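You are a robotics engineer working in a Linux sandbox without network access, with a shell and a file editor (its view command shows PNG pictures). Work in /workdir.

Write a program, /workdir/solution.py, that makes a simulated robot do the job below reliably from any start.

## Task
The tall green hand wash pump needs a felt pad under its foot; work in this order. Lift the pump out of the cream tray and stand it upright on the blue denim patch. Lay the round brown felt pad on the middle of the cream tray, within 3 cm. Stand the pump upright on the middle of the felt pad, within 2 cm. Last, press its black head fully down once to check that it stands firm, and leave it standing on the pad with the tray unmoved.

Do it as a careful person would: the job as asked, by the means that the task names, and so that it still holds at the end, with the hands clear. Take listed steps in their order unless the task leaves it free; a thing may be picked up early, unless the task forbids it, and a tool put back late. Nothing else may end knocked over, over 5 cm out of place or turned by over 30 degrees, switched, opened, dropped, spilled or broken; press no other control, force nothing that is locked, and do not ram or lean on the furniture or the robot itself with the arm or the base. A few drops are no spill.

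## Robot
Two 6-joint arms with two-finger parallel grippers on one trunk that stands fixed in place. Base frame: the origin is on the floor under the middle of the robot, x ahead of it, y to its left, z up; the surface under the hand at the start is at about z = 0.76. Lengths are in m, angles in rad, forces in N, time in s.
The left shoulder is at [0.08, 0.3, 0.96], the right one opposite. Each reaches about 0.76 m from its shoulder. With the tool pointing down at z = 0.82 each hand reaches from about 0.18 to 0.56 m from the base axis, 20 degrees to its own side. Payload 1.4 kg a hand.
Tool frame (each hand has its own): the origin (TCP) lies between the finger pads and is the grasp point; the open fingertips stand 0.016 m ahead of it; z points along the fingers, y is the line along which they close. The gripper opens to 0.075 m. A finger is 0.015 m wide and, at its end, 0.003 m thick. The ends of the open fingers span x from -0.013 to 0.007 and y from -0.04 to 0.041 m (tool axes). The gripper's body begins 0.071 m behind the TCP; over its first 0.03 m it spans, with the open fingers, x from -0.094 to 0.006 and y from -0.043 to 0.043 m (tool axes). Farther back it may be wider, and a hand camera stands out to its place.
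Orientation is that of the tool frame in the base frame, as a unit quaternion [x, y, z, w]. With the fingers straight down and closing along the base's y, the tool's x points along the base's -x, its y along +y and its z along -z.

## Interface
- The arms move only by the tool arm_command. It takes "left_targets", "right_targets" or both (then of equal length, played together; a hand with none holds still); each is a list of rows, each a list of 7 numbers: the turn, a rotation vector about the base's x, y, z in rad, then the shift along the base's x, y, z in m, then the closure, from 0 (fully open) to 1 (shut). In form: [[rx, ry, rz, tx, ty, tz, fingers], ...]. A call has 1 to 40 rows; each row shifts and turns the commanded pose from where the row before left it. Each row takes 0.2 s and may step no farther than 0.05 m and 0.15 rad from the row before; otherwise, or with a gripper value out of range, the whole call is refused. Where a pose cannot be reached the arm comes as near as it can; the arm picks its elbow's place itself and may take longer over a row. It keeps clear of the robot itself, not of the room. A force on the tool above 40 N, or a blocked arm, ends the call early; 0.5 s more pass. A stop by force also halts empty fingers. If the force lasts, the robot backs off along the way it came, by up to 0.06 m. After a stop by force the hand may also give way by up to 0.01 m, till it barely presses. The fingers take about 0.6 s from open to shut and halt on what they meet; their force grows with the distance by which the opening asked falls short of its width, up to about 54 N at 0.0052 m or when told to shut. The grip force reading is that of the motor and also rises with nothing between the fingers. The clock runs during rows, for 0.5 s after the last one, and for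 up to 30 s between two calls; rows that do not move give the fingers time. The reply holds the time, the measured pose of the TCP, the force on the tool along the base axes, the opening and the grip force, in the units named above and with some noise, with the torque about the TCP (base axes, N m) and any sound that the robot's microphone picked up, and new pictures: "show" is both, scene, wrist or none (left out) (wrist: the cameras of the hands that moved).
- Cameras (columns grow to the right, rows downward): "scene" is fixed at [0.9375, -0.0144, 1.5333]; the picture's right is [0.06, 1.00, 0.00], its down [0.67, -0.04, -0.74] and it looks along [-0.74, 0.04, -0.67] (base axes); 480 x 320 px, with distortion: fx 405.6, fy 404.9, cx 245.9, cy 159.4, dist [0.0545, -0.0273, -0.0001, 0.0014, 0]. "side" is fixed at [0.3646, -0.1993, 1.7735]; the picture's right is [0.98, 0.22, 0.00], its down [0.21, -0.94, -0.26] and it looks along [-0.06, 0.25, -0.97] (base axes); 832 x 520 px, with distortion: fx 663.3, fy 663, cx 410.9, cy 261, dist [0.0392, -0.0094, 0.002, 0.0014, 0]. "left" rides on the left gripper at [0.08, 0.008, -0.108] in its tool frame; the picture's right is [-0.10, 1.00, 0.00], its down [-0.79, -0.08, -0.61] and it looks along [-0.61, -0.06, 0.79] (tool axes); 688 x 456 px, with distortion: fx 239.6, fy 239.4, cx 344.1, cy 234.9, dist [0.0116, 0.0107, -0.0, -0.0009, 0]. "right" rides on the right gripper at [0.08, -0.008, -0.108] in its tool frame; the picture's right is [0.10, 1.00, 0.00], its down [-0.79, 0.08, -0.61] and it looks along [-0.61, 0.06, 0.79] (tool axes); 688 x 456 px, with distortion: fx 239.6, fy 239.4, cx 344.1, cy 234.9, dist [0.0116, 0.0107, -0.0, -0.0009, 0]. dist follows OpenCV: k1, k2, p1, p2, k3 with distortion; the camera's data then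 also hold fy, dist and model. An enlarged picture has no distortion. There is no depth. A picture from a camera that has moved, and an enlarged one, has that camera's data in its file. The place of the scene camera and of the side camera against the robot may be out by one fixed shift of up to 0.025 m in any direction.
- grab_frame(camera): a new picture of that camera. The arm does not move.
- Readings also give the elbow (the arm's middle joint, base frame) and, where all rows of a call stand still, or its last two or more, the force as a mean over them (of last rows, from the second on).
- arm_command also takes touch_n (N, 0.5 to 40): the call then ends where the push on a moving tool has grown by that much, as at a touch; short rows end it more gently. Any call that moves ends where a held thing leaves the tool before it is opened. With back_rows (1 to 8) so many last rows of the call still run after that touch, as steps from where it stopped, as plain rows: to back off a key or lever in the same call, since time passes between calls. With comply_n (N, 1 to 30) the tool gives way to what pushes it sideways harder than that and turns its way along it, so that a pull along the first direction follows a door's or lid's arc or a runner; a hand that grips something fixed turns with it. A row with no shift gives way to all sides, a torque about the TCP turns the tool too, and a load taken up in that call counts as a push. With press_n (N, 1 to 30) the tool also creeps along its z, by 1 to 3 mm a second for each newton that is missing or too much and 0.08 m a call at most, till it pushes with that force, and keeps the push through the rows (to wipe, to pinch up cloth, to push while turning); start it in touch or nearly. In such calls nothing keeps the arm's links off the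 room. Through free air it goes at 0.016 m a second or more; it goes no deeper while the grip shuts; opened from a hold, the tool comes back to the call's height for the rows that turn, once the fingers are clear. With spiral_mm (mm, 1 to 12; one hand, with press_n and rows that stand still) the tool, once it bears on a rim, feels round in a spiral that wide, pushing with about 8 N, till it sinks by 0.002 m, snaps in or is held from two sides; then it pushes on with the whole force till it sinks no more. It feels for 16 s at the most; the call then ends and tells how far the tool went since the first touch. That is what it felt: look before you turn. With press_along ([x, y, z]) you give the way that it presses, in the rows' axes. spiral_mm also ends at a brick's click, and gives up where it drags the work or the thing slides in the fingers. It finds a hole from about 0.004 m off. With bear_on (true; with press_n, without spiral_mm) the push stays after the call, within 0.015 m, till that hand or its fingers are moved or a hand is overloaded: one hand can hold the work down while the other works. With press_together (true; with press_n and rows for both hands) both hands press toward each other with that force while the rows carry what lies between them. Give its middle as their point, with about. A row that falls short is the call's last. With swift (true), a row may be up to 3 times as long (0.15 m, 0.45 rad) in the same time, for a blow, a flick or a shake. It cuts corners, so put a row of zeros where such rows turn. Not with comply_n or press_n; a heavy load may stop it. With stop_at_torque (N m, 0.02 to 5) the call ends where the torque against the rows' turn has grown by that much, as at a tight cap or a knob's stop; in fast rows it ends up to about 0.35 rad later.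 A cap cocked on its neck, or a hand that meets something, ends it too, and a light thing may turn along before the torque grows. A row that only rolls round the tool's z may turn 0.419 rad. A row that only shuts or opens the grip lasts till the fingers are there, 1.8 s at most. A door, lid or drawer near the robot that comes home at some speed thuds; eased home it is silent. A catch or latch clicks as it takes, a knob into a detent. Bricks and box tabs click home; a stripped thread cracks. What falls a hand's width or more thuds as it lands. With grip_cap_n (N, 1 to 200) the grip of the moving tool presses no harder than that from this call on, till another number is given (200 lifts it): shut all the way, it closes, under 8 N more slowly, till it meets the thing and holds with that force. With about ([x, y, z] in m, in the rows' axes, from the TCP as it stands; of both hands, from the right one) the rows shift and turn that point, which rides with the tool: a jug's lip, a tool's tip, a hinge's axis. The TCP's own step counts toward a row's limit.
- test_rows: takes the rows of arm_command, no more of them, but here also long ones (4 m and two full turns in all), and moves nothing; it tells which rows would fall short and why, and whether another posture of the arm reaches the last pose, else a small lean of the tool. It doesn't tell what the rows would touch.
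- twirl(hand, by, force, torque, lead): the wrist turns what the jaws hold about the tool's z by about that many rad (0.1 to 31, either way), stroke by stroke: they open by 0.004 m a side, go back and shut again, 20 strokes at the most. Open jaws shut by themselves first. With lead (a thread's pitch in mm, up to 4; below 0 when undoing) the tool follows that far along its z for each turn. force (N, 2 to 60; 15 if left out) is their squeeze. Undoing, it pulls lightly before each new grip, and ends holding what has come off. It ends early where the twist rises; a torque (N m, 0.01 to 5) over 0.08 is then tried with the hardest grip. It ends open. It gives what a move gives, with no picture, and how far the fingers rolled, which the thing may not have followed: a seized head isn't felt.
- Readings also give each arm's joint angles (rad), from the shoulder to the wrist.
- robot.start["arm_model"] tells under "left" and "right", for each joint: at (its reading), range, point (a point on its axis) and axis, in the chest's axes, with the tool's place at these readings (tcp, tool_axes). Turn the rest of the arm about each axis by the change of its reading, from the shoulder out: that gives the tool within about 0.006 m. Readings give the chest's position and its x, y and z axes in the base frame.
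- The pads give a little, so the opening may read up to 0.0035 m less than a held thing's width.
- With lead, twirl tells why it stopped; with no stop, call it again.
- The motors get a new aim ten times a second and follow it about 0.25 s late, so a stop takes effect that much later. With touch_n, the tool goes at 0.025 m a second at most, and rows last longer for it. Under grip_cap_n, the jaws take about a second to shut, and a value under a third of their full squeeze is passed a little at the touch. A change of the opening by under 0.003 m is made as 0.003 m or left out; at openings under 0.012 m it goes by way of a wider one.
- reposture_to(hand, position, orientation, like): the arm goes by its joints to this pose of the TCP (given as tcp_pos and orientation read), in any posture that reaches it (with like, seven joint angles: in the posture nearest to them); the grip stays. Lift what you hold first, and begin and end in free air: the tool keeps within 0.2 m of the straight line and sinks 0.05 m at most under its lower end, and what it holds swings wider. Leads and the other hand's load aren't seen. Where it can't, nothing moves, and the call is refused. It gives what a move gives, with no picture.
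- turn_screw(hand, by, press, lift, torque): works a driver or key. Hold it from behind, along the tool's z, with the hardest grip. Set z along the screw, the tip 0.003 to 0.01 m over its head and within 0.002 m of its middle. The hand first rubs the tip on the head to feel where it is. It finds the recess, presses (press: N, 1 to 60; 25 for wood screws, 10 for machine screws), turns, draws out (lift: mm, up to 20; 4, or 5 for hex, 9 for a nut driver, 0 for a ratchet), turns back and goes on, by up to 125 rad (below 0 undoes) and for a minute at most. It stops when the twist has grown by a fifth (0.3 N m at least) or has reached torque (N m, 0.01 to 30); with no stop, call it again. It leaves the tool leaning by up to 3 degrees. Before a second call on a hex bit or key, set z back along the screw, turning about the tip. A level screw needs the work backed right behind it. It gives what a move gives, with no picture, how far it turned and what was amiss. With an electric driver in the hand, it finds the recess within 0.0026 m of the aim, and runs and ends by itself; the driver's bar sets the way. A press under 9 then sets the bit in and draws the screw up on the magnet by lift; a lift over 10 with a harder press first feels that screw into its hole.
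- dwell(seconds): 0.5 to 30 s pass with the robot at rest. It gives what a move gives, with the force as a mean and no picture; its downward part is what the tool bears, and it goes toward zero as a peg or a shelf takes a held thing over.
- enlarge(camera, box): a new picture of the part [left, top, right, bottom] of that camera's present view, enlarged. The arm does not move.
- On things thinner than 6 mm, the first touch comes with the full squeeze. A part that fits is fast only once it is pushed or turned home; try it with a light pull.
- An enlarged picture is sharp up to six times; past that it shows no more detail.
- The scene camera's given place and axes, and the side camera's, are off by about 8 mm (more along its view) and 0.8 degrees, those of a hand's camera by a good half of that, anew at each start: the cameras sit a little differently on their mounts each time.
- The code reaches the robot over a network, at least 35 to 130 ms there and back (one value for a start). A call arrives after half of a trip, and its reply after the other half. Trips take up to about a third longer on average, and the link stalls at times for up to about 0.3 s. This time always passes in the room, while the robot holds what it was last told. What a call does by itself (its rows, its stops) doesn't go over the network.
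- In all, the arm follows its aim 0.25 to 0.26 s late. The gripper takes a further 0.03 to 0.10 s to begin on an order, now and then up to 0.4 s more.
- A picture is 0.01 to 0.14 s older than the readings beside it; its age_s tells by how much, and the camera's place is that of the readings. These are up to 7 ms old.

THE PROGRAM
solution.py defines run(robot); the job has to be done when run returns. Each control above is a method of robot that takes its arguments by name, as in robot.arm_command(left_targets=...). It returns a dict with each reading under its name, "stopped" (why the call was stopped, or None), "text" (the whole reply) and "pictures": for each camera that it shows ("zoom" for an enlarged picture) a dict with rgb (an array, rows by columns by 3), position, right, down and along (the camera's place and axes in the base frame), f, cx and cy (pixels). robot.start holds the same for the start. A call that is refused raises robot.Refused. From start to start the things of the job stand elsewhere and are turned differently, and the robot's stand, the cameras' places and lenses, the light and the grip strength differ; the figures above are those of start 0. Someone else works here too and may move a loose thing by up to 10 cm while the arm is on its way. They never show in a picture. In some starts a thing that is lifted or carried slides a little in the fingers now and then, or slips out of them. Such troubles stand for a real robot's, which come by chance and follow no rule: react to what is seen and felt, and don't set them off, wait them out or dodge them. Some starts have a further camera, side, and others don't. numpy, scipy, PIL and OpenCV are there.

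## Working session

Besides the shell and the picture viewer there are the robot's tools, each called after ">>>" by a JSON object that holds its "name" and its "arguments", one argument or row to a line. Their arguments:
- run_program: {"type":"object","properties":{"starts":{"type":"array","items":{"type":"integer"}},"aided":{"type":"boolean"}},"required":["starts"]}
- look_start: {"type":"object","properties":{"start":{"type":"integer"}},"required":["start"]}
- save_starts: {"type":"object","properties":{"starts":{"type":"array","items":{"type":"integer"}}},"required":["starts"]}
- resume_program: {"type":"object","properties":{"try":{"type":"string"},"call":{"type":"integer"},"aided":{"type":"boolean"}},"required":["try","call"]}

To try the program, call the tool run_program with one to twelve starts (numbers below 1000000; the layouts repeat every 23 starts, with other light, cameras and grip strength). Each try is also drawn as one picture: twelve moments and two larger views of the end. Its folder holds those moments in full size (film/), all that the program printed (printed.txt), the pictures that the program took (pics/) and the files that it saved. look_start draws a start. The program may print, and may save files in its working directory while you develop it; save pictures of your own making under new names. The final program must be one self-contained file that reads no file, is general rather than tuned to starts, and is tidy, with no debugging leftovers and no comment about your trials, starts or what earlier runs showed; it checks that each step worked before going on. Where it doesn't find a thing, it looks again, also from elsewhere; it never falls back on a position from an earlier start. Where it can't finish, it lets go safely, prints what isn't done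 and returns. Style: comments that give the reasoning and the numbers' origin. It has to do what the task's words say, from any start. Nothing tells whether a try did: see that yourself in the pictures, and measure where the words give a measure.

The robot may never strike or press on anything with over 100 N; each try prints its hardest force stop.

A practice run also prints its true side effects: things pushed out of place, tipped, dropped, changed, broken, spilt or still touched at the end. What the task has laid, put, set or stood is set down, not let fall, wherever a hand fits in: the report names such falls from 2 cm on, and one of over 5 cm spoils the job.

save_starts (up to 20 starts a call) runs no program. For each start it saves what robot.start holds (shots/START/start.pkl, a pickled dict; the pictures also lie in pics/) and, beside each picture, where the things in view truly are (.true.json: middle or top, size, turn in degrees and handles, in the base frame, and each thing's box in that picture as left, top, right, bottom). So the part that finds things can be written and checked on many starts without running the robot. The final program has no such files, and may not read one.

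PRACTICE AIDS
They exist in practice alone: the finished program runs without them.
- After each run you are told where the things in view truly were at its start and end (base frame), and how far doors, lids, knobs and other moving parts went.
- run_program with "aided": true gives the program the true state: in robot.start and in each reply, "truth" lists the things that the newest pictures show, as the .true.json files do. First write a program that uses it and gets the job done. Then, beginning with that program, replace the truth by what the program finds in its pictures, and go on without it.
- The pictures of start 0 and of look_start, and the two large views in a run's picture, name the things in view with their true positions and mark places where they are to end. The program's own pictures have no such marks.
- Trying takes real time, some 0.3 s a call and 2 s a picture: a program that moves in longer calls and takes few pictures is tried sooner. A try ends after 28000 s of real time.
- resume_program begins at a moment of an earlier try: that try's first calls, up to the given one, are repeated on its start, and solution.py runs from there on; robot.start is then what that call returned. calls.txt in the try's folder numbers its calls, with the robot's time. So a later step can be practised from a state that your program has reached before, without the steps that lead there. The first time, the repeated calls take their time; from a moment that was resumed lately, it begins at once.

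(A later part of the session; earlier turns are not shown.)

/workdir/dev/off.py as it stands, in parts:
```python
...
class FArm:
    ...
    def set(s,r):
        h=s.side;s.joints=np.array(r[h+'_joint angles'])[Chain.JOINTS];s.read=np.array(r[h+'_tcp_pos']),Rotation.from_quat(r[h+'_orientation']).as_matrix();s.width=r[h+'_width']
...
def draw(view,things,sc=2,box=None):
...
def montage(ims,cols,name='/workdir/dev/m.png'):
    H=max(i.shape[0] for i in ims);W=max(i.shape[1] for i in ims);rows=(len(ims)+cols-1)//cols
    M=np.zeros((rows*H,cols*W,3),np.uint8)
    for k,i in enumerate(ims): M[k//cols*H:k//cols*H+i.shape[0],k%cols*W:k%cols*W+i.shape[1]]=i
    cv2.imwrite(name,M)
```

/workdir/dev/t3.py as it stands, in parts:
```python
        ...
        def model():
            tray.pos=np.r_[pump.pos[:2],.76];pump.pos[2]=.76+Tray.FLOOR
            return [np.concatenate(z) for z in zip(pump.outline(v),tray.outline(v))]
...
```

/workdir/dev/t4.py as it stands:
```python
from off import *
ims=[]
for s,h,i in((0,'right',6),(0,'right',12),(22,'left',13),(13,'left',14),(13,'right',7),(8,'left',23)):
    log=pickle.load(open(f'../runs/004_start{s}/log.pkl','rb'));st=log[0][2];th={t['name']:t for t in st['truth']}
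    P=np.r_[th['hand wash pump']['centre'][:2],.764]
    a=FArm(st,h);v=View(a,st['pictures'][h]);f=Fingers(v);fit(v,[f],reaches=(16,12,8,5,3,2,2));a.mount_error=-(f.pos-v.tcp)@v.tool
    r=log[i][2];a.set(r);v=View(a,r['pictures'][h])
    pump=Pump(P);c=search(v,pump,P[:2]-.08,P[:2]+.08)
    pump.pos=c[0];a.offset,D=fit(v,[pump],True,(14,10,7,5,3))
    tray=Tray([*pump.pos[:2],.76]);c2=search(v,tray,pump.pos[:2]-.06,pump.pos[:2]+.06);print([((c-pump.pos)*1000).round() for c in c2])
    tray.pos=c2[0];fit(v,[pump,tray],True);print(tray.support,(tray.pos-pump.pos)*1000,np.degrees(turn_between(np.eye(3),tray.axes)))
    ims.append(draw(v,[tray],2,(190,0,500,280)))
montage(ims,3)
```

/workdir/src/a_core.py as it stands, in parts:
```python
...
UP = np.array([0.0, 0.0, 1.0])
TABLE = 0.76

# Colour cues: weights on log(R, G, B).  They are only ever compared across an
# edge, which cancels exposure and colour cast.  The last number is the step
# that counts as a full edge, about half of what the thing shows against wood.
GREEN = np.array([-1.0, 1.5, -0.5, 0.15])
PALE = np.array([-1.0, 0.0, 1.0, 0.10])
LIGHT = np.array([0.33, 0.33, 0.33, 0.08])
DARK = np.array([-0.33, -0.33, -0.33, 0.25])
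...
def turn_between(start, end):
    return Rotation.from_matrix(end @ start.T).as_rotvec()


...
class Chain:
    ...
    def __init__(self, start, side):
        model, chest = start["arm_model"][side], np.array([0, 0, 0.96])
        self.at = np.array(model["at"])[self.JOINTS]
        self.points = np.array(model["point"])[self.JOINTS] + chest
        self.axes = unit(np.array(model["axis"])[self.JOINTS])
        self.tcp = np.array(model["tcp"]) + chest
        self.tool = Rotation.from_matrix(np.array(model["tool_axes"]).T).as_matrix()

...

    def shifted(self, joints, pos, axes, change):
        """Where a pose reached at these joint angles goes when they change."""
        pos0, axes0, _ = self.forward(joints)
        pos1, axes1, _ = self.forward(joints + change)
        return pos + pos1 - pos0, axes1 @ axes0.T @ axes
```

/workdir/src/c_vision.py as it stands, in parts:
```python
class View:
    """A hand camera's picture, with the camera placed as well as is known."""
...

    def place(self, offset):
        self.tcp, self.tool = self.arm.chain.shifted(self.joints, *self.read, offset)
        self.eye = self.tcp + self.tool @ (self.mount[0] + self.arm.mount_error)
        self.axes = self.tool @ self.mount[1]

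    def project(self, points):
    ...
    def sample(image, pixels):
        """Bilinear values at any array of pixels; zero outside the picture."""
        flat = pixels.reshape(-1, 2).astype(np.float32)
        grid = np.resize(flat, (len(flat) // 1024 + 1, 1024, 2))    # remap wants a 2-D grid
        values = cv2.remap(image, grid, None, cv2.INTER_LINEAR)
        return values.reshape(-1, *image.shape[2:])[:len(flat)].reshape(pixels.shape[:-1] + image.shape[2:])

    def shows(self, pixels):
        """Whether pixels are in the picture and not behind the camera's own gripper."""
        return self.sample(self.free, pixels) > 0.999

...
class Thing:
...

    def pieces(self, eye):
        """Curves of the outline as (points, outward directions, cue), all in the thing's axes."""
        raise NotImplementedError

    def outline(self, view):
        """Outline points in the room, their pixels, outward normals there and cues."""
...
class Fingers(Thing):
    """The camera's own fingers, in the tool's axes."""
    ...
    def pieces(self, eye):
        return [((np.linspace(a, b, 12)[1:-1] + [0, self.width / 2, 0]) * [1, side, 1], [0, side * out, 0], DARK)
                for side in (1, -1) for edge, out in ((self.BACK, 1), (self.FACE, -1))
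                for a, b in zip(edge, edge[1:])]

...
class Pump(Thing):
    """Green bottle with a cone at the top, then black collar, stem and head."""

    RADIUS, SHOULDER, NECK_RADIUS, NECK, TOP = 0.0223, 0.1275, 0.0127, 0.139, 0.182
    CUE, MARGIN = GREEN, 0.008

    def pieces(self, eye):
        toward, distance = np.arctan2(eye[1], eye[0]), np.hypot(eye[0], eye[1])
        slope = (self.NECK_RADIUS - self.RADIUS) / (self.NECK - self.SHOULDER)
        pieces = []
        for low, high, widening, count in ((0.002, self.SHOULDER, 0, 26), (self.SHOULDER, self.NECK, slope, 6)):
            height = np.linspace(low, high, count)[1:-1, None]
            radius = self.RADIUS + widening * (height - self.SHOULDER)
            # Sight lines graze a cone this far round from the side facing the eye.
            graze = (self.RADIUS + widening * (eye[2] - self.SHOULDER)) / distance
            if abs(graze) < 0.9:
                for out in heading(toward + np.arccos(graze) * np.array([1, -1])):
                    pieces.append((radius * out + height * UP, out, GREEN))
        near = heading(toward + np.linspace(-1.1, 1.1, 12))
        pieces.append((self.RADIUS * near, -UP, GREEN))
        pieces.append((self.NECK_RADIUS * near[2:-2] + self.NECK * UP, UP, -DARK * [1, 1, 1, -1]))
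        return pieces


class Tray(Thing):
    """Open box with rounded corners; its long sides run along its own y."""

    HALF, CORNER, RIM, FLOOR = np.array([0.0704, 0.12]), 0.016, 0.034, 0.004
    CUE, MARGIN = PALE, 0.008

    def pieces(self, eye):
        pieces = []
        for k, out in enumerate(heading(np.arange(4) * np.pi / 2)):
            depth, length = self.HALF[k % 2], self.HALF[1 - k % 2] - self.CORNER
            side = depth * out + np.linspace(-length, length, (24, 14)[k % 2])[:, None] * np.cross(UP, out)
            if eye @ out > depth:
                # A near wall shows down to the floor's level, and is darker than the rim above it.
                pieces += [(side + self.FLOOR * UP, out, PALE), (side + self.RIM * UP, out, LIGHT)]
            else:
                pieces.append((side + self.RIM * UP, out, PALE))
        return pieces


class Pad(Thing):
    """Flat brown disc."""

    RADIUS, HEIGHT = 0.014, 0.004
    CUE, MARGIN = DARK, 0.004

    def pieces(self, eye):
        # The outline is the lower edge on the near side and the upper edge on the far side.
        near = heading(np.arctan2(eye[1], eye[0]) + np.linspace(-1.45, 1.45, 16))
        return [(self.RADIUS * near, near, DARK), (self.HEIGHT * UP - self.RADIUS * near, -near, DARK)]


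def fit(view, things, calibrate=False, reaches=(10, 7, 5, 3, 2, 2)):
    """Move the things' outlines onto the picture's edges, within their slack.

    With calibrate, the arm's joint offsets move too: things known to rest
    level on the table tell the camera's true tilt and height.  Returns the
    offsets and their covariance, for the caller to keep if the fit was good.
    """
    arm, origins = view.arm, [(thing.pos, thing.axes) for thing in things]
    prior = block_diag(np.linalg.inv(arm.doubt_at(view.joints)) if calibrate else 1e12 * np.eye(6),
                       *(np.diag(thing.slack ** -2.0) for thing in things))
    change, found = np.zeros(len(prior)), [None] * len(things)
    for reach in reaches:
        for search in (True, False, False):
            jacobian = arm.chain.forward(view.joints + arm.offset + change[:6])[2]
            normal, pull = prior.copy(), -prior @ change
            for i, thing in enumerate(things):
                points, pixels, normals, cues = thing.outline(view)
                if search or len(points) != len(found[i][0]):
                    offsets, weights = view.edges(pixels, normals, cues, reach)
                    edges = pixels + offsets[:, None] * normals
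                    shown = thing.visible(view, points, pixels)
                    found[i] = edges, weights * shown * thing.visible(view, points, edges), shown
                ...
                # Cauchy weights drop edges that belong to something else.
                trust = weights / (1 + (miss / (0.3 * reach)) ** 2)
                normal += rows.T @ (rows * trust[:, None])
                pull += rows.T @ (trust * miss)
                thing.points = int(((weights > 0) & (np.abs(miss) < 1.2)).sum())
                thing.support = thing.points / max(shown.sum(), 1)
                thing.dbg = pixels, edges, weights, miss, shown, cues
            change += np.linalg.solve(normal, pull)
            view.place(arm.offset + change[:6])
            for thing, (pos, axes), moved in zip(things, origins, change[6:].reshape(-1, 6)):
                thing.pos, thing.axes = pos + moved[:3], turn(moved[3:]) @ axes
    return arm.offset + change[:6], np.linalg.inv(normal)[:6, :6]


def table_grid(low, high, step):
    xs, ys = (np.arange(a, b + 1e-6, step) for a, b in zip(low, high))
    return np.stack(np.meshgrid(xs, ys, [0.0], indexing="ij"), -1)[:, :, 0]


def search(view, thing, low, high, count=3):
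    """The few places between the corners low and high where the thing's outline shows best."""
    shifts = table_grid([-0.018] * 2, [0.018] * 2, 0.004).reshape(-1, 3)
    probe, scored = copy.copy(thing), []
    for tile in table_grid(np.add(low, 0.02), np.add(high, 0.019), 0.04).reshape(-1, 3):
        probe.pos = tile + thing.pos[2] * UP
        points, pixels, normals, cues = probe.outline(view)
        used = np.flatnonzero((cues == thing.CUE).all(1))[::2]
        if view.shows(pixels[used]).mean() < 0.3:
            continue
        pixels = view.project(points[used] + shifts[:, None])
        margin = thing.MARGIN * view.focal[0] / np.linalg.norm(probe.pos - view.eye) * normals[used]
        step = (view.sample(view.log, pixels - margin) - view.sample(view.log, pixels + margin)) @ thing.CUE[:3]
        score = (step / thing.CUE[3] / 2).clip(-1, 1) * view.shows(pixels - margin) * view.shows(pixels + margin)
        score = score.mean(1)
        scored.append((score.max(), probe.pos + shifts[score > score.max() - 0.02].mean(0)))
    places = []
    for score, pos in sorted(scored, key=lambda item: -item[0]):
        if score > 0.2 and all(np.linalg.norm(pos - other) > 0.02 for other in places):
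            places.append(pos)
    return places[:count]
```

View /workdir/dev/m.png

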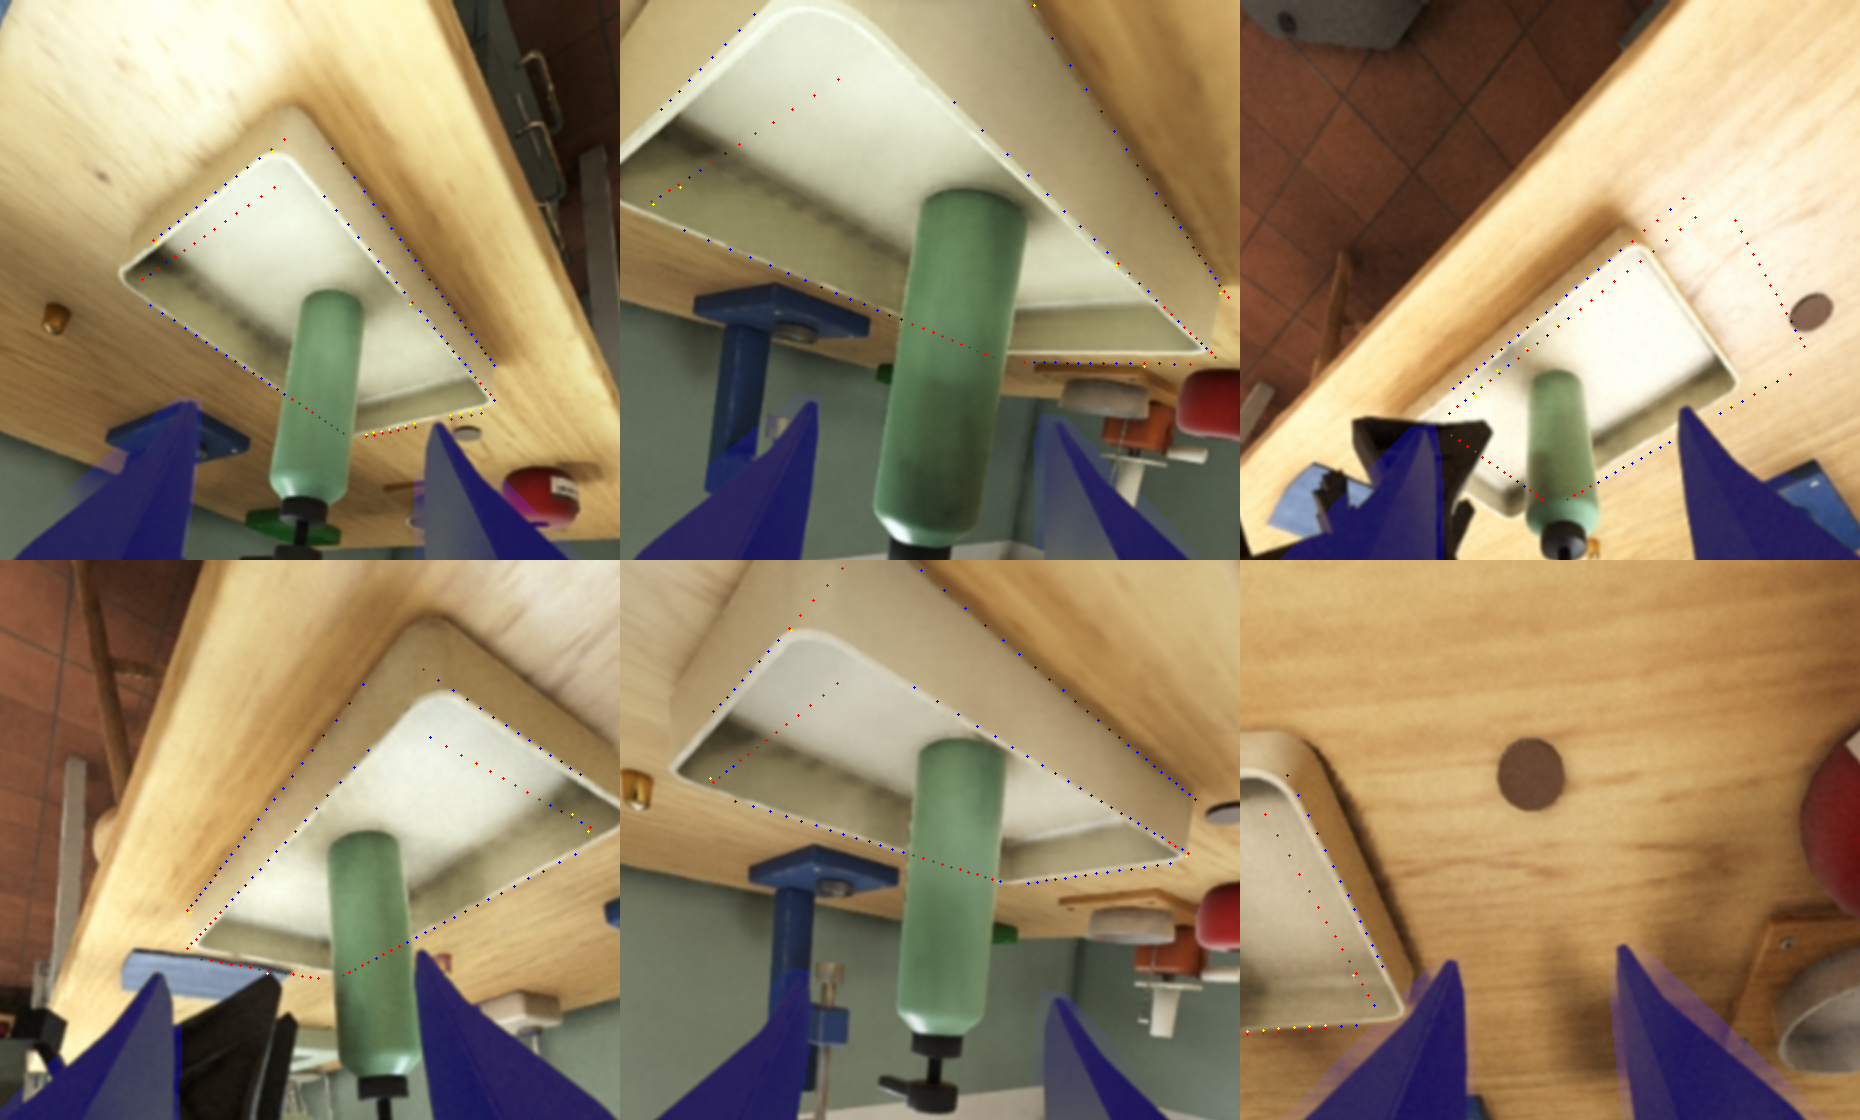

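```bash
cd /workdir/src; python3 - <<'E'
s=open('c_vision.py').read()
a=s.index("            if eye @ out > depth:");b=s.index("        return pieces",a)
s=s[:a]+'''            # The near rim shows against its own shaded wall, the far rim against wood.
            pieces.append((side + self.RIM * UP, out, CREAM if eye @ out > depth + 0.005 else PALE))
'''+s[b:]
s=s.replace("    CUE, MARGIN = PALE, 0.008","    MARGIN = 0.005").replace("    CUE, MARGIN = GREEN, 0.008","    MARGIN = 0.008").replace("    CUE, MARGIN = DARK, 0.004","    MARGIN = 0.004")
a=s.index("        points, pixels, normals, cues = probe.outline(view)");b=s.index("        scored.append")
s=s[:a]+'''        points, pixels, normals, cues = (part[::2] for part in probe.outline(view))
        if view.shows(pixels).mean() < 0.3:
            continue
        pixels = view.project(points + shifts[:, None])
        margin = thing.MARGIN * view.focal[0] / np.linalg.norm(probe.pos - view.eye) * normals
        inside, outside = pixels - margin, pixels + margin
        step = ((view.sample(view.log, inside) - view.sample(view.log, outside)) * cues[:, :3]).sum(2)
        score = ((step / cues[:, 3] / 2).clip(-1, 1) * view.shows(inside) * view.shows(outside)).mean(1)
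'''+s[b:]
s=s.replace("-DARK * [1, 1, 1, -1]","BRIGHT")
open('c_vision.py','w').write(s)
s=open('a_core.py').read()
s=s.replace("LIGHT = np.array([0.33, 0.33, 0.33, 0.08])","CREAM = np.array([-0.4, 0.0, 1.0, 0.10])\nBRIGHT = np.array([0.33, 0.33, 0.33, 0.25])")
open('a_core.py','w').write(s)
E
cd ../dev; python3 t4.py;  python3 t1.py ../runs/004_start{0,22,8,13,1,17} | cut -c1-200
```

```text
[array([-2., -2., -4.]), array([ -2., -42.,  -4.]), array([-2., 22., -4.])]
0.8356164383561644 [ 0.24 -0.26 -4.02] [ 0.02  0.01 -1.42]
[array([-2., -2., -4.]), array([-2., 24., -4.]), array([-22.,  -4.,  -4.])]
0.8947368421052632 [ 0.49  0.17 -4.14] [ 0.    0.01 -0.53]
[array([-14.,  -6.,  -4.]), array([-14.,  36.,  -4.]), array([-12., -26.,  -4.])]
0.5909090909090909 [-10.95   0.3   -3.88] [-0.01 -0.    0.03]
[array([ 2., 54., -4.]), array([ 2.,  2., -4.]), array([ -6., -40.,  -4.])]
0.6388888888888888 [ 2.19 55.23 -4.15] [-0.01  0.01 -2.4 ]
[array([-2., -2., -4.]), array([-26.,  -2.,  -4.]), array([-2., 34., -4.])]
0.881578947368421 [-0.57 -0.37 -3.75] [-0.01 -0.01  1.01]
[array([-6., 10., -4.]), array([-6., 54., -4.]), array([ -6., -24.,  -4.])]
0.6226415094339622 [-8.13  9.88 -3.73] [ 0.03 -0.02 -0.44]
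../runs/004_start0
5 r n 3 0.06s dz  -3.0 dtilt [-4.31 -0.81] off [ 0.1  0.4  0.3  1.6  3.6 -1. ] Pump 0.95/72 [ 2.9 -9.7] Tray 0.88/56 [  3.2 -10.2]
6 r n 3 0.07s dz  -2.2 dtilt [-0.74 -0.41] off [ 0.1  0.5  0.7  1.2  3.6 -2.6] Pump 1.00/76 [ 2.  -8.5] Tray 0.84/61 [ 2.3 -8.8]
7 r n 3 0.07s dz  -1.0 dtilt [-0.34 -0.16] off [ 0.1  0.6  0.9  1.1  3.4 -3.1] Pump 0.93/71 [  0.5 -10.4] Tray 0.86/65 [  0.8 -10.5]
12 r n 3 0.07s dz  -0.1 dtilt [0.04 0.21] off [ 0.1  0.5  0.9  1.3  3.4 -3. ] Pump 0.92/70 [-2.  -9.4] Tray 0.89/68 [-1.8 -9.3]
21 r n 3 0.07s dz   3.2 dtilt [ 0.51 -0.64] off [ 0.1  0.2  0.7  1.   3.2 -2.7] Pump 0.89/68 [  2.8 -12.3] Tray 0.89/56 [  3.8 -12.7]
22 r n 3 0.05s dz   0.6 dtilt [ 0.09 -0.18] off [ 0.1  0.2  0.8  0.8  3.1 -2.6] Pump 0.80/47 [ 1.  -9.6] Tray 0.83/35 [ 2.6 -9.5]
13 l n 3 0.06s dz   1.4 dtilt [ 0.11 -1.74] off [ 0.  -0.2 -0.1 -1.1  1.  -0.4] Pump 0.89/68 [13.5 -2.3] Tray 0.62/41 [ 1.3 -6.6] Pad 1.00/32 [7.6 0.8]
14 l n 3 0.08s dz  -5.3 dtilt [1.02 0.24] off [ 0.   0.1  0.5 -0.9  0.9 -1.7] Pump 1.00/62 [3.5 3.6] Tray 0.80/61 [3.9 3.7]
23 l n 3 0.07s dz   4.6 dtilt [-0.2  -0.35] off [ 0.  -0.8  0.6 -0.6  0.7 -1.9] Pump 0.89/57 [0.9 5.1] Tray 0.83/43 [2.1 3.8] Pad 1.00/32 [2.2 5. ]
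24 l n 3 0.06s dz  -0.2 dtilt [-0.04  0.11] off [ 0.  -0.8  0.7 -0.5  0.6 -2. ] Pump 0.83/38 [-0.6  3.1] Tray 0.87/40 [0.1 2.4] Pad 1.00/32 [1.4 3.7]
../runs/004_start22
5 r n 3 0.07s dz  10.0 dtilt [ 1.51 -5.06] off [ 0.  -1.  -0.7 -3.3  1.6 -0.4] Pump 0.68/52 [57.7 37.3] Tray 0.76/56 [36.9 25.3]
6 r n 3 0.08s dz -24.6 dtilt [-1.25  6.3 ] off [ 0.2  0.4  0.9 -0.2  2.1  4.7] Pump 1.00/76 [ 6.7 -3.7] Tray 0.63/48 [  2.1 -44.5]
7 r n 3 0.08s dz  -1.8 dtilt [-2.05 -0.59] off [0.1 0.4 0.8 0.5 1.1 1.8] Pump 0.88/67 [-1.  -2.3] Tray 0.88/67 [-3.8 -3.4]
12 r n 3 0.08s dz   0.0 dtilt [0.03 0.01] off [0.1 0.4 0.8 0.5 1.1 1.9] Pump 0.83/63 [-3.3 -0.6] Tray 0.78/59 [-5.1 -0.6]
21 r n 3 0.06s dz   0.8 dtilt [0.22 0.07] off [0.1 0.6 0.4 0.7 1.  2. ] Pump 0.80/61 [ 3.5 -5.5] Tray 0.86/43 [ 2.5 -8.6]
22 r n 0 0.05s dz   0.4 dtilt [ 0.05 -0.09] off [0.1 0.6 0.4 0.7 1.  2.1] Tray 1.00/30 [ 0.6 -4.3]
13 l n 3 0.06s dz   0.1 dtilt [0.98 0.18] off [ 0.  -0.  -0.   0.7  0.7 -0.2] Pump 0.97/74 [-0.1 -0.7] Tray 0.59/39 [-11.2  -0.1] Pad 1.00/32 [0.2 1. ]
14 l n 3 0.07s dz  -2.3 dtilt [0.12 0.34] off [ 0.   0.1  0.3  0.6  0.7 -0.1] Pump 0.98/60 [-1.7  1.8] Tray 0.64/46 [-1.5 58.2]
23 l n 1 0.06s dz   4.3 dtilt [ 0.3  -0.33] off [ 0.1 -0.4  0.3  0.9  1.  -0.1] Pump 0.79/31 [-1.9  0.1] Tray 0.92/34 [-2.  -0.4] Pad 1.00/32 [-1.7  0.8]
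24 l n 0 0.05s dz   0.3 dtilt [-0.05 -0.06] off [ 0.1 -0.4  0.3  0.9  1.  -0.1] Tray 1.00/36 [-1. -2.] Pad 1.00/32 [-1.  -0.5]
../runs/004_start8
5 r n 3 0.06s dz  -0.4 dtilt [ 3.23 -0.72] off [-0.   0.1 -0.  -2.7 -2.   0.3] Pump 1.00/76 [5.9 5.6] Tray 0.88/58 [17.5  5. ]
6 r n 3 0.07s dz  -0.5 dtilt [-0.15 -0.12] off [-0.1  0.1 -0.  -2.7 -2.  -0. ] Pump 1.00/76 [7.4 7.3] Tray 0.61/46 [-8.8  6.9]
7 r n 3 0.07s dz   0.0 dtilt [-0.22 -0.25] off [-0.1  0.1  0.  -2.8 -2.2 -0.5] Pump 0.96/73 [8.  8.6] Tray 0.79/50 [7.4 8.4]
12 r n 3 0.07s dz  -0.7 dtilt [-0.11  0.07] off [-0.1  0.2 -0.  -2.7 -2.1 -0.5] Pump 0.89/68 [9.7 7.2] Tray 0.80/48 [9.4 6. ]
21 r n 3 0.06s dz   3.8 dtilt [ 0.47 -0.56] off [-0.2  0.1 -0.4 -2.9 -2.2 -0.2] Pump 0.96/73 [12.1  4.5] Tray 0.89/62 [11.4  2.9]
22 r n 3 0.05s dz  -0.0 dtilt [ 0.07 -0.02] off [-0.2  0.1 -0.3 -3.  -2.3 -0.2] Pump 0.84/64 [12.3  5.6] Tray 0.84/38 [12.4  3.8]
13 l n 3 0.06s dz   3.1 dtilt [1.1  0.78] off [ 0.  -0.3 -0.2  1.7  0.6 -0.1] Pump 0.87/66 [  9.6 -14.9] Tray 0.74/42 [16.8 -9.7] Pad 1.00/32 [ 8.8 -7.9]
14 l n 3 0.08s dz -12.0 dtilt [0.74 2.84] off [0.1 0.5 0.9 2.5 1.  1. ] Pump 0.94/63 [-13.3   2.4] Tray 0.75/54 [-14.5   2.4]
23 l n 3 0.07s dz   5.4 dtilt [0.35 0.97] off [ 0.1 -0.8  1.1  4.4  1.3  0.7] Pump 0.96/67 [-23.   7.] Tray 0.48/26 [-32.1   4.9] Pad 1.00/32 [-23.    5.3]
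24 l n 3 0.06s dz   0.0 dtilt [0.36 0.39] off [ 0.1 -0.8  1.1  4.9  1.8  0.9] Pump 0.98/47 [-25.9   8.9] Tray 0.54/20 [-34.9   5.6] Pad 1.00/32 [-24.8   4.9]
../runs/004_start13
5 r n 3 0.07s dz  -2.0 dtilt [-3.06  1.81] off [-0.   0.3  0.3  2.7  1.2 -0.1] Pump 0.99/75 [-14.1   0.8] Tray 0.80/49 [-14.3   0.4]
6 r n 3 0.07s dz  -1.2 dtilt [0.27 0.3 ] off [0.  0.3 0.5 2.6 1.2 0.6] Pump 1.00/76 [-11.9  -1.9] Tray 0.84/64 [-11.9  -1.9]
7 r n 3 0.07s dz  -1.5 dtilt [0.02 0.18] off [0.  0.4 0.8 2.4 1.3 0.8] Pump 0.88/67 [-13.6  -2.8] Tray 0.88/67 [-14.  -3.]
12 r n 3 0.07s dz   0.0 dtilt [0.04 0.02] off [0.1 0.3 0.8 2.4 1.2 0.8] Pump 0.91/69 [-14.6  -1.9] Tray 0.86/65 [-15.2  -2.1]
21 r n 3 0.06s dz   1.6 dtilt [ 0.41 -0.32] off [0.1 0.2 0.7 2.3 1.  1.1] Pump 0.87/66 [-11.5  -4.1] Tray 0.83/40 [-10.9  -4.7]
22 r n 0 0.05s dz   0.8 dtilt [ 0.1  -0.18] off [0.  0.1 0.7 2.2 1.  1.2] Tray 1.00/32 [-8.3 -2.4]
13 l n 3 0.07s dz   0.0 dtilt [ 1.27 -0.52] off [ 0.   0.   0.   0.4  1.3 -0.1] Pump 0.97/74 [-0.3 -2.8] Tray 0.60/38 [-10.3  -1.4] Pad 1.00/32 [6.6 2.4]
14 l n 3 0.07s dz  -1.2 dtilt [-0.8   1.45] off [0.1 0.1 0.2 0.4 1.4 2.5] Pump 0.98/62 [1.3 1.8] Tray 0.64/46 [ 1.4 57.3]
23 l n 3 0.08s dz   2.2 dtilt [-0.27  0.1 ] off [-0.  -0.4  0.2  0.8  1.   2.1] Pump 1.00/29 [-3.4 -0.4] Tray 1.00/61 [-3.5  0.1] Pad 1.00/32 [-2.4  1. ]
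24 l n 2 0.06s dz  -0.1 dtilt [ 0.06 -0.04] off [ 0.  -0.4  0.2  0.8  1.1  2.1] Pump 0.16/10 [-129.6   27.7] Tray 0.50/30 [-70.4  66.4] Pad 1.00/32 [-2.1 -0.2]
../runs/004_start1
5 r n 3 0.07s dz  -7.5 dtilt [-5.03  3.76] off [ 0.   0.9  0.7  4.3  2.2 -0.5] Pump 0.76/58 [-26.3 -24.4] Tray 0.76/48 [-33.4 -19.5]
6 r n 3 0.06s dz   6.0 dtilt [ 0.26 -2.19] off [-0.   0.5  0.3  3.   2.2 -3. ] Pump 1.00/76 [-8.9 -6.2] Tray 0.79/55 [-9.7 -6.2]
7 r n 3 0.07s dz  -1.0 dtilt [-0.09 -0.08] off [-0.   0.6  0.5  2.7  2.2 -3.2] Pump 0.95/72 [-9.7 -8.2] Tray 0.83/63 [-10.   -8.1]
12 r n 3 0.08s dz   0.0 dtilt [-0.18  0.03] off [-0.   0.5  0.5  2.9  2.3 -3.3] Pump 0.92/70 [-10.3  -9.4] Tray 0.77/56 [-11.  -12.2]
21 r n 3 0.08s dz   1.8 dtilt [ 0.28 -0.41] off [-0.   0.4  0.5  2.6  2.2 -3.1] Pump 0.93/71 [ -9.4 -11.5] Tray 0.86/49 [ -9.1 -12.2]
22 r n 3 0.06s dz  -0.4 dtilt [0.23 0.15] off [-0.1  0.3  0.7  2.6  2.  -2.9] Pump 0.72/29 [ -9.5 -10.4] Tray 0.89/33 [-11.1 -12.2]
13 l n 3 0.07s dz  -0.0 dtilt [4.66 4.51] off [ 0.1  0.2  0.2  5.7  2.  -1. ] Pump 0.61/46 [-33.1  14.7] Tray 0.64/41 [-44.6  12.9] Pad 1.00/32 [-32.5  13.5]
14 l n 3 0.06s dz   7.5 dtilt [-0.43 -1.85] off [-0.  -0.3 -0.4  5.1  1.9 -1.9] Pump 1.00/68 [-15.6   7.4] Tray 0.63/48 [-39.7  13.8]
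23 l n 3 0.06s dz  -0.4 dtilt [ 0.42 -1.34] off [ 0.1 -0.1 -0.4  3.7  2.7 -0.9] Pump 0.93/62 [-11.6  10.9] Tray 0.80/44 [-11.    9.4] Pad 1.00/32 [-10.7  10.6]
24 l n 3 0.06s dz  -0.1 dtilt [-0.02 -0.09] off [ 0.1 -0.1 -0.4  3.6  2.7 -0.9] Pump 0.98/49 [-10.4   9.8] Tray 0.85/40 [-10.1   8.5] Pad 1.00/32 [-9.   9.6]
../runs/004_start17
5 r n 3 0.06s dz  -3.6 dtilt [-4.15  4.13] off [-0.   0.7  0.6  4.6  0.2  0.2] Pump 0.97/74 [-24.5  10.7] Tray 0.58/32 [-14.3  10.6]
6 r n 3 0.06s dz  -2.1 dtilt [0.89 1.22] off [ 0.   0.8  0.8  4.6 -0.1  2.9] Pump 1.00/76 [-20.2   5. ] Tray 0.76/54 [-20.4   4.9]
7 r n 3 0.07s dz  -0.9 dtilt [0.07 0.2 ] off [ 0.   0.9  0.9  4.5 -0.   3.1] Pump 0.92/70 [-21.6   3.3] Tray 0.78/59 [-21.9   3.5]
12 r n 3 0.07s dz  -0.3 dtilt [-0.3   0.16] off [0.  0.6 1.  4.9 0.  3.1] Pump 0.93/71 [-25.2   3.8] Tray 0.38/29 [-51.2  -7.5]
21 r n 3 0.05s dz   2.6 dtilt [ 0.49 -0.72] off [-0.   0.3  1.1  4.4 -0.2  3.3] Pump 0.86/65 [-22.9   0.7] Tray 0.84/52 [-22.4   0.3]
22 r n 3 0.06s dz  -0.9 dtilt [0.23 0.13] off [-0.   0.3  1.3  4.3 -0.3  3.6] Pump 0.74/32 [-24.8   3.5] Tray 0.88/35 [-26.    2.2]
13 l n 3 0.06s dz   0.7 dtilt [ 1.06 -1.38] off [ 0.  -0.1 -0.1 -0.4  1.6 -0.6] Pump 0.93/71 [7.8 4.9] Tray 0.62/42 [-4.2  6.3] Pad 1.00/32 [6.5 7.4]
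14 l n 3 0.08s dz  -0.9 dtilt [-0.13  0.04] off [ 0.1 -0.1  0.2 -0.7  1.5 -0.5] Pump 0.95/61 [7.5 5.4] Tray 0.86/65 [6.7 5.9]
23 l n 3 0.07s dz   2.9 dtilt [-0.61  0.05] off [-0.  -0.8  0.3 -0.1  0.5 -1.4] Pump 0.93/65 [0.2 4.8] Tray 0.80/45 [0.8 4.3] Pad 1.00/32 [1.9 4.9]
24 l n 3 0.05s dz   0.7 dtilt [ 0.01 -0.1 ] off [-0.  -1.   0.3 -0.1  0.6 -1.3] Pump 0.91/53 [0.4 4. ] Tray 0.80/39 [0.8 3.5] Pad 1.00/32 [2.5 4. ]
```

```bash
cd /workdir/dev; df -h /workdir | tail -1; python3 - <<'E'
import pickle,numpy as np
log=pickle.load(open('../runs/004_start13/log.pkl','rb'))
st=log[0][2]
print(st.keys()); print(st['arm_model']['left']['range'],st['arm_model']['right']['range'])
print(np.round(st['arm_model']['left']['point'],4).tolist(),np.round(st['arm_model']['left']['axis'],3).tolist(),st['arm_model']['left']['tcp'],st['arm_model']['left']['tool_axes'],st['left_orientation'])
for i in (5,8,9): print(log[i][0],list(log[i][2].keys())); print(log[i][2]['text'][:900]); 
p=log[5][2]['pictures']['right'];print({k:v for k,v in p.items() if k!='rgb'})
print([ (i,l[2].get('stopped')) for i,l in enumerate(log) if l[2].get('stopped')])
E
```

```text
/dev/vda        252G  2.0G   80G   3% /
dict_keys(['stopped', 'text', 'time', 'left_tcp_pos', 'left_orientation', 'left_contact_force', 'left_torque', 'left_width', 'left_grip_force', 'left_joint angles', 'left_elbow', 'right_tcp_pos', 'right_orientation', 'right_contact_force', 'right_torque', 'right_width', 'right_grip_force', 'right_joint angles', 'right_elbow', 'chest position', 'chest axes', 'truth', 'pictures', 'arm_model'])
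[[-2.58309, 3.01942], [-1.53589, 2.05949], [0.0, 0.0], [0.03491, 3.05433], [-1.53589, 1.53589], [0.03491, 3.10669], [-2.05949, 2.05949]] [[-2.58309, 3.01942], [-1.53589, 2.05949], [0.0, 0.0], [0.03491, 3.05433], [-1.53589, 1.53589], [0.03491, 3.10669], [-2.05949, 2.05949]]
[[0.06, 0.3, -0.0409], [0.08, 0.2999, 0.0], [0.08, 0.2999, 0.0], [0.1984, 0.2992, 0.236], [0.4407, 0.2979, 0.1662], [0.4804, 0.2977, 0.0923], [0.4409, 0.2982, 0.0569]] [[0.0, 0.0, -1.0], [0.005, 1.0, 0.0], [0.0, 0.0, 0.0], [0.005, 1.0, 0.0], [0.005, 1.0, 0.0], [1.0, -0.005, 0.002], [-0.002, -0.006, 1.0]] [0.3972, 0.2993, -0.0742] [[-1.0, 0.0094, -0.0017], [0.0094, 0.9999, 0.0057], [0.0018, 0.0057, -1.0]] [0.004, 1.0, 0.003, 0.001]
arm_command ['stopped', 'text', 'time', 'left_tcp_pos', 'left_orientation', 'left_contact_force', 'left_torque', 'left_width', 'left_grip_force', 'left_joint angles', 'left_elbow', 'right_tcp_pos', 'right_orientation', 'right_contact_force', 'right_torque', 'right_width', 'right_grip_force', 'right_joint angles', 'right_elbow', "right joints allow a turn about the tool's z of", 'chest position', 'chest axes', 'truth', 'pictures']
time: 7.8
left_tcp_pos: [0.3586, 0.2016, 1.024]
left_orientation: [0.172, 0.985, -0.004, 0.015]
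left_contact_force: [-4.5, 1.5, -3.0]
left_torque: [-0.03, 0.0, 0.02]
left_width: 0.075
left_grip_force: 0.1
left_joint angles: [0.321, 0.326, 0.0, 1.26, 1.522, 1.567, -0.026]
left_elbow: [0.1591, 0.267, 1.21]
right_tcp_pos: [0.3226, -0.0892, 1.0]
right_orientation: [-0.334, 0.94, 0.022, 0.07]
right_contact_force: [3.0, 1.6, 1.6]
right_torque: [0.03, 0.03, 0.01]
right_width: 0.075
right_grip_force: 0.0
right_joint angles: [0.679, 0.286, 0.0, 1.401, 1.307, 1.576, -0.003]
right_elbow: [0.1341, -0.2401, 1.2131]
right joints allow a turn about the tool's z of: [2.094, -2.094]
chest position: [-0.0, -0.0001, 0.96]
chest axes: [[1.0, 0.0, 0.0], [0.0, 1.0, 0.0], [0.0, 0.0, 1.0]]
grab_frame ['stopped', 'text', 'taken', 'truth', 'pictures']
taken
enlarge ['stopped', 'text', '4.52 times; it has an f, cx and cy of its own', 'truth', 'pictures']
4.52 times; it has an f, cx and cy of its own
{'position': array([ 0.2527, -0.1555,  1.0947]), 'right': array([-0.7029,  0.711 , -0.0204]), 'down': array([0.4832, 0.4984, 0.7198]), 'along': array([ 0.522 ,  0.4961, -0.6938]), 'f': 239.6, 'cx': 344.1, 'cy': 234.9, 'fy': 239.4, 'dist': array([ 0.0116,  0.0107, -0.    , -0.0009,  0.    ]), 'model': 'radial', 'age_s': 0.068}
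[]
```

```bash
cd /workdir/src; python3 - <<'E'
s=open('a_core.py').read()
s=s.replace('''np.array([0, 0, 0.96])''','''np.array(start["chest position"])''')
s=s.replace('''        self.tcp = np.array(model["tcp"]) + chest''','''        self.limits = np.array(model["range"])[self.JOINTS]
        self.tcp = np.array(model["tcp"]) + chest''')
s=s.replace('''    def shifted(self''','''    def spare(self, joints):
        """How far (rad) the arm is from its nearest joint limit or from a straight elbow."""
        straight_elbow = 0.25
        return min((joints - self.limits[:, 0]).min(), (self.limits[:, 1] - joints).min(),
                   (joints[2] - straight_elbow) / 2)

    def shifted(self''')
s=s.replace('''TABLE = 0.76
''','''TABLE = 0.76


class Trouble(Exception):
    """A step has failed in a way that trying again hasn't mended."""

''')
s=s.replace("BRIGHT = np.array([0.33, 0.33, 0.33, 0.25])","BRIGHT = np.array([0.33, 0.33, 0.33, 0.12])")
open('a_core.py','w').write(s)

s=open('c_vision.py').read()
s=s.replace('''    def place(self, offset):
''','''    def place(self, offset):
        self.offset = offset
''')
a=s.index("            # The near rim shows");b=s.index("        return pieces",a)
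s=s[:a]+'''            rim = side + self.RIM * UP
            # The whole tray is paler than wood, and its rim brighter than the wall that shows below it.
            if eye @ out > depth + 0.01:
                pieces += [(rim, out, CREAM), (side + self.FLOOR * UP, out, PALE)]
            else:
                pieces += [(rim, out, PALE), (rim - self.LIP * out, -out, BRIGHT)]
'''+s[b:]
s=s.replace("HALF, CORNER, RIM, FLOOR = np.array([0.0704, 0.12]), 0.016, 0.034, 0.004","HALF, CORNER, RIM, LIP, FLOOR = np.array([0.0704, 0.12]), 0.016, 0.034, 0.006, 0.004")
s=s.replace("    MARGIN = 0.005","    MARGIN = 0.004")
s=s.replace('''    prior = block_diag(''','''    base = arm.offset if calibrate else view.offset
    prior = block_diag(''')
s=s.replace('''[None] * len(things)
''','''[None] * len(things)
    change[:6] = view.offset - base
''')
s=s.replace("view.joints + arm.offset + change[:6]","view.joints + view.offset").replace("view.place(arm.offset + change[:6])","view.place(base + change[:6])")
s=s.replace("    return arm.offset + change[:6], np.linalg.inv(normal)[:6, :6]","    view.doubt = np.linalg.inv(normal)[:6, :6]")
s=s.replace('''tilt and height.  Returns the
    offsets and their covariance, for the caller to keep if the fit was good.''','''tilt and height.''')
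s=s.replace("def search(view, thing, low, high, count=3):","def search(view, thing, low, high, count=4):")
s=s.replace("np.linalg.norm(pos - other) > 0.02","np.linalg.norm(pos - other) > 0.01")
s=s.replace('''    MARGIN = 0.008
''','''    MARGIN, ENOUGH = 0.008, (0.68, 25)
''').replace('''0.006, 0.004
    MARGIN = 0.004''','''0.006, 0.004
    MARGIN, ENOUGH = 0.004, (0.62, 45)''').replace('''0.014, 0.004
    MARGIN = 0.004''','''0.014, 0.004
    MARGIN, ENOUGH = 0.004, (0.85, 22)''')
s+='''

def locate(view, thing, low, high, known=(), calibrate=True):
    """The thing where it fits the picture best, together with those known in it; None if nowhere."""
    offset, best = view.offset, None
    for pos in [thing.pos] + search(view, thing, low, high):
        view.place(offset)
        trial = [copy.copy(other) for other in (*known, thing)]
        trial[-1].pos = pos
        fit(view, trial, calibrate)
        score = sum(other.points for other in trial)
        if all(other.seen for other in trial) and (best is None or score > best[0]):
            best = score, trial, view.offset, view.doubt
    if best is None:
        view.place(offset)
        return False
    _, trial, offset, view.doubt = best
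    view.place(offset)
    for original, fitted in zip((*known, thing), trial):
        vars(original).update(vars(fitted))
    return True


def find_denim(view, low, high):
    """Middle of the largest blue area on the table between two corners; None if none is cloth-sized."""
    step = 0.003
    grid = table_grid(low, high, step) + (TABLE + 0.004) * UP
    pixels = view.project(grid)
    red, green, blue = np.moveaxis(view.sample(view.log, pixels), -1, 0)
    # Denim is at least 0.25 bluer than red and bluer than green; no colour cast is that strong.
    mask = (blue - red > 0.2) & (blue - green > 0.05) & view.shows(pixels)
    mask = cv2.morphologyEx(mask.astype(np.uint8), cv2.MORPH_CLOSE, np.ones((3, 3), np.uint8))
    depth = cv2.distanceTransform(np.pad(mask, 1), cv2.DIST_L2, 5)[1:-1, 1:-1] * step
    if depth.max() < 0.03:
        return None
    _, labels = cv2.connectedComponents((depth > 0.8 * depth.max()).astype(np.uint8))
    return grid[labels == labels.flat[depth.argmax()]].mean(0), depth.max()
'''
s=s.replace('''    def pieces(self, eye):
        """Curves''','''    @property
    def seen(self):
        return self.support >= self.ENOUGH[0] and self.points >= self.ENOUGH[1]

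    def pieces(self, eye):
        """Curves''')
open('c_vision.py','w').write(s)
E
cd ../dev; cat > t1.py <<'E'
from off import *
import time
ims=[]
for d in sys.argv[1:]:
    log=pickle.load(open(d+'/log.pkl','rb'));st=log[0][2];th={t['name']:t for t in st['truth']}
    P=np.r_[th['hand wash pump']['centre'][:2],.764];pd=np.r_[th['felt pad']['centre'][:2],.76]
    print(d)
    for h,idx in(('right',(5,6,7,12,21)),('left',(13,14,23))):
        a=FArm(st,h);v=View(a,st['pictures'][h]);f=Fingers(v);fit(v,[f],reaches=(16,12,8,5,3,2,2));a.mount_error=-(f.pos-v.tcp)@v.tool
        for i in idx:
            r=log[i][2];a.set(r);v=View(a,r['pictures'][h]);t0=time.time();tcp0,R0=v.tcp,v.tool;ths=[]
            for t in [Pump(P+[.05,.05,0]),Tray(P+[.05,.05,-.004])]+[Pad(pd+[.05,.05,0])]*(h=='left'):
                if locate(v,t,t.pos[:2]-.15,t.pos[:2]+.15,ths): ths.append(t)
            if ths: a.offset,a.doubt,a.at=v.offset,v.doubt,a.joints
            print(i,h[0],'%.2fs'%(time.time()-t0),'dz %5.1f'%((v.tcp-tcp0)[2]*1000),'dtilt',np.degrees(turn_between(R0,v.tool))[:2].round(1),' '.join('%s %.2f/%d %s'%(type(t).__name__,t.support,t.points,((t.pos-(pd if isinstance(t,Pad) else P))[:2]*1000).round()) for t in ths))
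            ims.append(draw(v,ths,2,(190,0,500,280)))
montage(ims[:12],3)
E
python3 t1.py ../runs/004_start{0,22,8,13,1,17}
```

```text
../runs/004_start0
5 r 0.57s dz  -3.1 dtilt [-4.3 -0.7] Pump 0.95/72 [  3. -11.] Tray 0.76/101 [  3. -11.]
6 r 0.57s dz  -1.6 dtilt [-0.8 -0.5] Pump 1.00/76 [ 2. -9.] Tray 0.72/106 [ 2. -9.]
7 r 0.54s dz  -0.8 dtilt [-1.3 -0.3] Pump 0.84/64 [ -1. -12.] Tray 0.64/87 [ -1. -27.]
12 r 0.54s dz   0.6 dtilt [0.4 0.4] Pump 0.92/70 [-2. -9.] Tray 0.65/89 [ -2. -16.]
21 r 0.49s dz   3.8 dtilt [ 0.8 -0.9] Pump 0.89/68 [ -1. -11.] Tray 0.64/79 [  1. -10.]
13 l 0.79s dz   0.8 dtilt [ 0.8 -0.5] Pump 0.93/71 [3. 5.] Tray 0.78/100 [3. 4.] Pad 1.00/32 [-3.  6.]
14 l 0.63s dz  -1.5 dtilt [ 0.5 -0.9] Pump 1.00/62 [1. 4.] Tray 0.71/108 [2. 4.]
23 l 0.70s dz   2.7 dtilt [ 0.2 -0.2] Pump 0.84/53 [-2.  7.] Pad 1.00/32 [-1.  6.]
../runs/004_start22
5 r 0.49s dz   0.4 dtilt [-0.8  1.9] Pump 0.92/70 [-10.   4.] Tray 0.71/101 [-11.   4.]
6 r 0.49s dz  -1.1 dtilt [0.1 0. ] Pump 1.00/76 [-6.  3.] Tray 0.77/117 [-7.  3.]
7 r 0.50s dz  -0.7 dtilt [0.3 0.2] Pump 0.89/68 [-5.  2.] Tray 0.81/116 [-6.  2.]
12 r 0.52s dz  -0.6 dtilt [ 0.1 -0. ] Pump 0.83/63 [-6.  3.] Tray 0.70/103 [-5.  3.]
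21 r 0.50s dz   0.7 dtilt [ 0.1 -0.1] Pump 0.82/62 [-4. -0.] Tray 0.70/69 [-3. -2.]
13 l 0.79s dz   0.2 dtilt [0.9 0.8] Pump 0.97/74 [-5.  0.] Tray 0.65/87 [-5.  0.] Pad 1.00/32 [-7.  1.]
14 l 0.83s dz  -1.3 dtilt [ 0.2 -0.3] Pump 0.98/60 [-4. -0.] Tray 0.70/107 [-3.  0.] Pad 1.00/32 [-4. -0.]
23 l 0.63s dz   3.8 dtilt [ 0.2 -0.6] Pump 0.77/30 [-3. -1.] Pad 1.00/32 [-1. -0.]
../runs/004_start8
5 r 0.45s dz   0.7 dtilt [ 3.1 -0.8] Pump 1.00/76 [6. 6.] Tray 0.72/101 [6. 4.]
6 r 0.45s dz  -0.5 dtilt [-0.2 -0.1] Pump 1.00/76 [7. 7.] Tray 0.82/125 [7. 7.]
7 r 0.44s dz   0.0 dtilt [-0.1 -0.1] Pump 0.95/72 [7. 8.] Tray 0.71/81 [8. 8.]
12 r 0.46s dz  -0.7 dtilt [-0.1  0.2] Pump 0.89/68 [9. 7.] Tray 0.75/83 [10.  7.]
21 r 0.52s dz   5.3 dtilt [ 0.3 -0.5] Pump 0.96/73 [14.  5.] Tray 0.72/97 [16.  7.]
13 l 0.97s dz  -0.4 dtilt [2.8 3.3] Pump 0.96/73 [-14.  -0.] Tray 0.62/68 [-14.   1.] Pad 1.00/32 [-11.   3.]
14 l 0.90s dz  -1.3 dtilt [-0.3  0.6] Pump 0.94/63 [-16.   4.] Tray 0.71/103 [-15.   3.]
23 l 0.98s dz   2.6 dtilt [-0.2  0.1] Pump 0.94/66 [-20.   4.] Tray 0.63/73 [-19.   2.] Pad 1.00/32 [-19.   3.]
../runs/004_start13
5 r 0.57s dz  -1.5 dtilt [-2.1  1.9] Pump 0.96/73 [-13.   8.] Tray 0.80/103 [-13.  11.]
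6 r 0.53s dz  -2.7 dtilt [-0.6  0.3] Pump 1.00/76 [-14.   2.] Tray 0.73/111 [-14.   2.]
7 r 0.56s dz  -0.9 dtilt [0.4 0.7] Pump 0.88/67 [-15.  -0.] Tray 0.81/119 [-14.   0.]
12 r 0.57s dz   0.3 dtilt [-0.3  0.2] Pump 0.88/67 [-17.  -2.] Tray 0.71/100 [-16.  -8.]
21 r 0.55s dz   3.3 dtilt [ 0.4 -0.6] Pump 0.87/66 [-16.  -3.] Tray 0.64/61 [-14.  -0.]
13 l 0.83s dz  -0.0 dtilt [1.2 0.2] Pump 0.92/70 [-6. -2.] Tray 0.67/88 [-6. -2.] Pad 1.00/32 [1. 3.]
14 l 0.91s dz   0.1 dtilt [0.3 0.8] Pump 1.00/62 [-3.  3.] Tray 0.62/95 [-2. 14.]
23 l 0.86s dz   2.5 dtilt [-0.7 -0.2] Pump 1.00/29 [-10.  -2.] Tray 0.88/107 [-10.  -2.] Pad 1.00/32 [-3.  2.]
../runs/004_start1
5 r 0.55s dz  -2.8 dtilt [-4.   1.1] Pump 0.99/75 [ -2. -10.] Tray 0.64/79 [ -3. -11.]
6 r 0.60s dz  -2.7 dtilt [-1.   0.2] Pump 1.00/76 [-6. -8.] Tray 0.68/94 [-7. -8.]
7 r 0.61s dz  -0.7 dtilt [-1.3 -0.3] Pump 0.95/72 [-11. -11.] Tray 0.74/99 [-11. -19.]
12 r 0.51s dz   0.3 dtilt [0.3 0.3] Pump 0.91/69 [-12. -10.] Tray 0.71/101 [-11. -10.]
21 r 0.47s dz   3.1 dtilt [ 0.2 -0.5] Pump 0.93/71 [-10. -11.] Tray 0.72/81 [-9. -9.]
13 l 0.65s dz   3.7 dtilt [ 2.6 -0.9] Pump 0.92/70 [15. -5.] Pad 1.00/32 [ 9. -0.]
14 l 0.64s dz  -8.2 dtilt [0.8 2.5] Pump 0.99/68 [-5.  9.] Tray 0.74/112 [-5.  9.]
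23 l 0.80s dz   2.1 dtilt [-0.3  0.2] Pump 0.94/63 [-9. 11.] Tray 0.65/73 [-8.  9.] Pad 1.00/32 [-12.   9.]
../runs/004_start17
5 r 0.42s dz  -3.3 dtilt [-4.3  4.2] Pump 0.97/74 [-26.  10.] Tray 0.69/78 [-26.   9.]
6 r 0.47s dz  -1.6 dtilt [1.  1.2] Pump 1.00/76 [-20.   4.] Tray 0.75/107 [-20.   5.]
7 r 0.45s dz  -0.8 dtilt [0.1 0.2] Pump 0.92/70 [-22.   3.] Tray 0.82/125 [-21.   3.]
12 r 0.46s dz  -0.3 dtilt [-0.1  0. ] Pump 0.93/71 [-24.   5.]
21 r 0.47s dz   2.6 dtilt [ 0.3 -0.4] Pump 0.87/66 [-21.   2.] Tray 0.72/89 [-19.   4.]
13 l 0.77s dz   1.1 dtilt [ 1.  -0.8] Pump 0.95/72 [3. 6.] Tray 0.66/87 [3. 7.] Pad 1.00/32 [1. 8.]
14 l 0.57s dz   0.2 dtilt [-0.  -0.5] Pump 0.95/61 [5. 4.] Tray 0.76/115 [5. 4.]
23 l 0.77s dz   2.0 dtilt [-0.4 -0.1] Pump 0.93/65 [-0.  4.] Tray 0.66/77 [1. 4.] Pad 1.00/32 [2. 4.]
```

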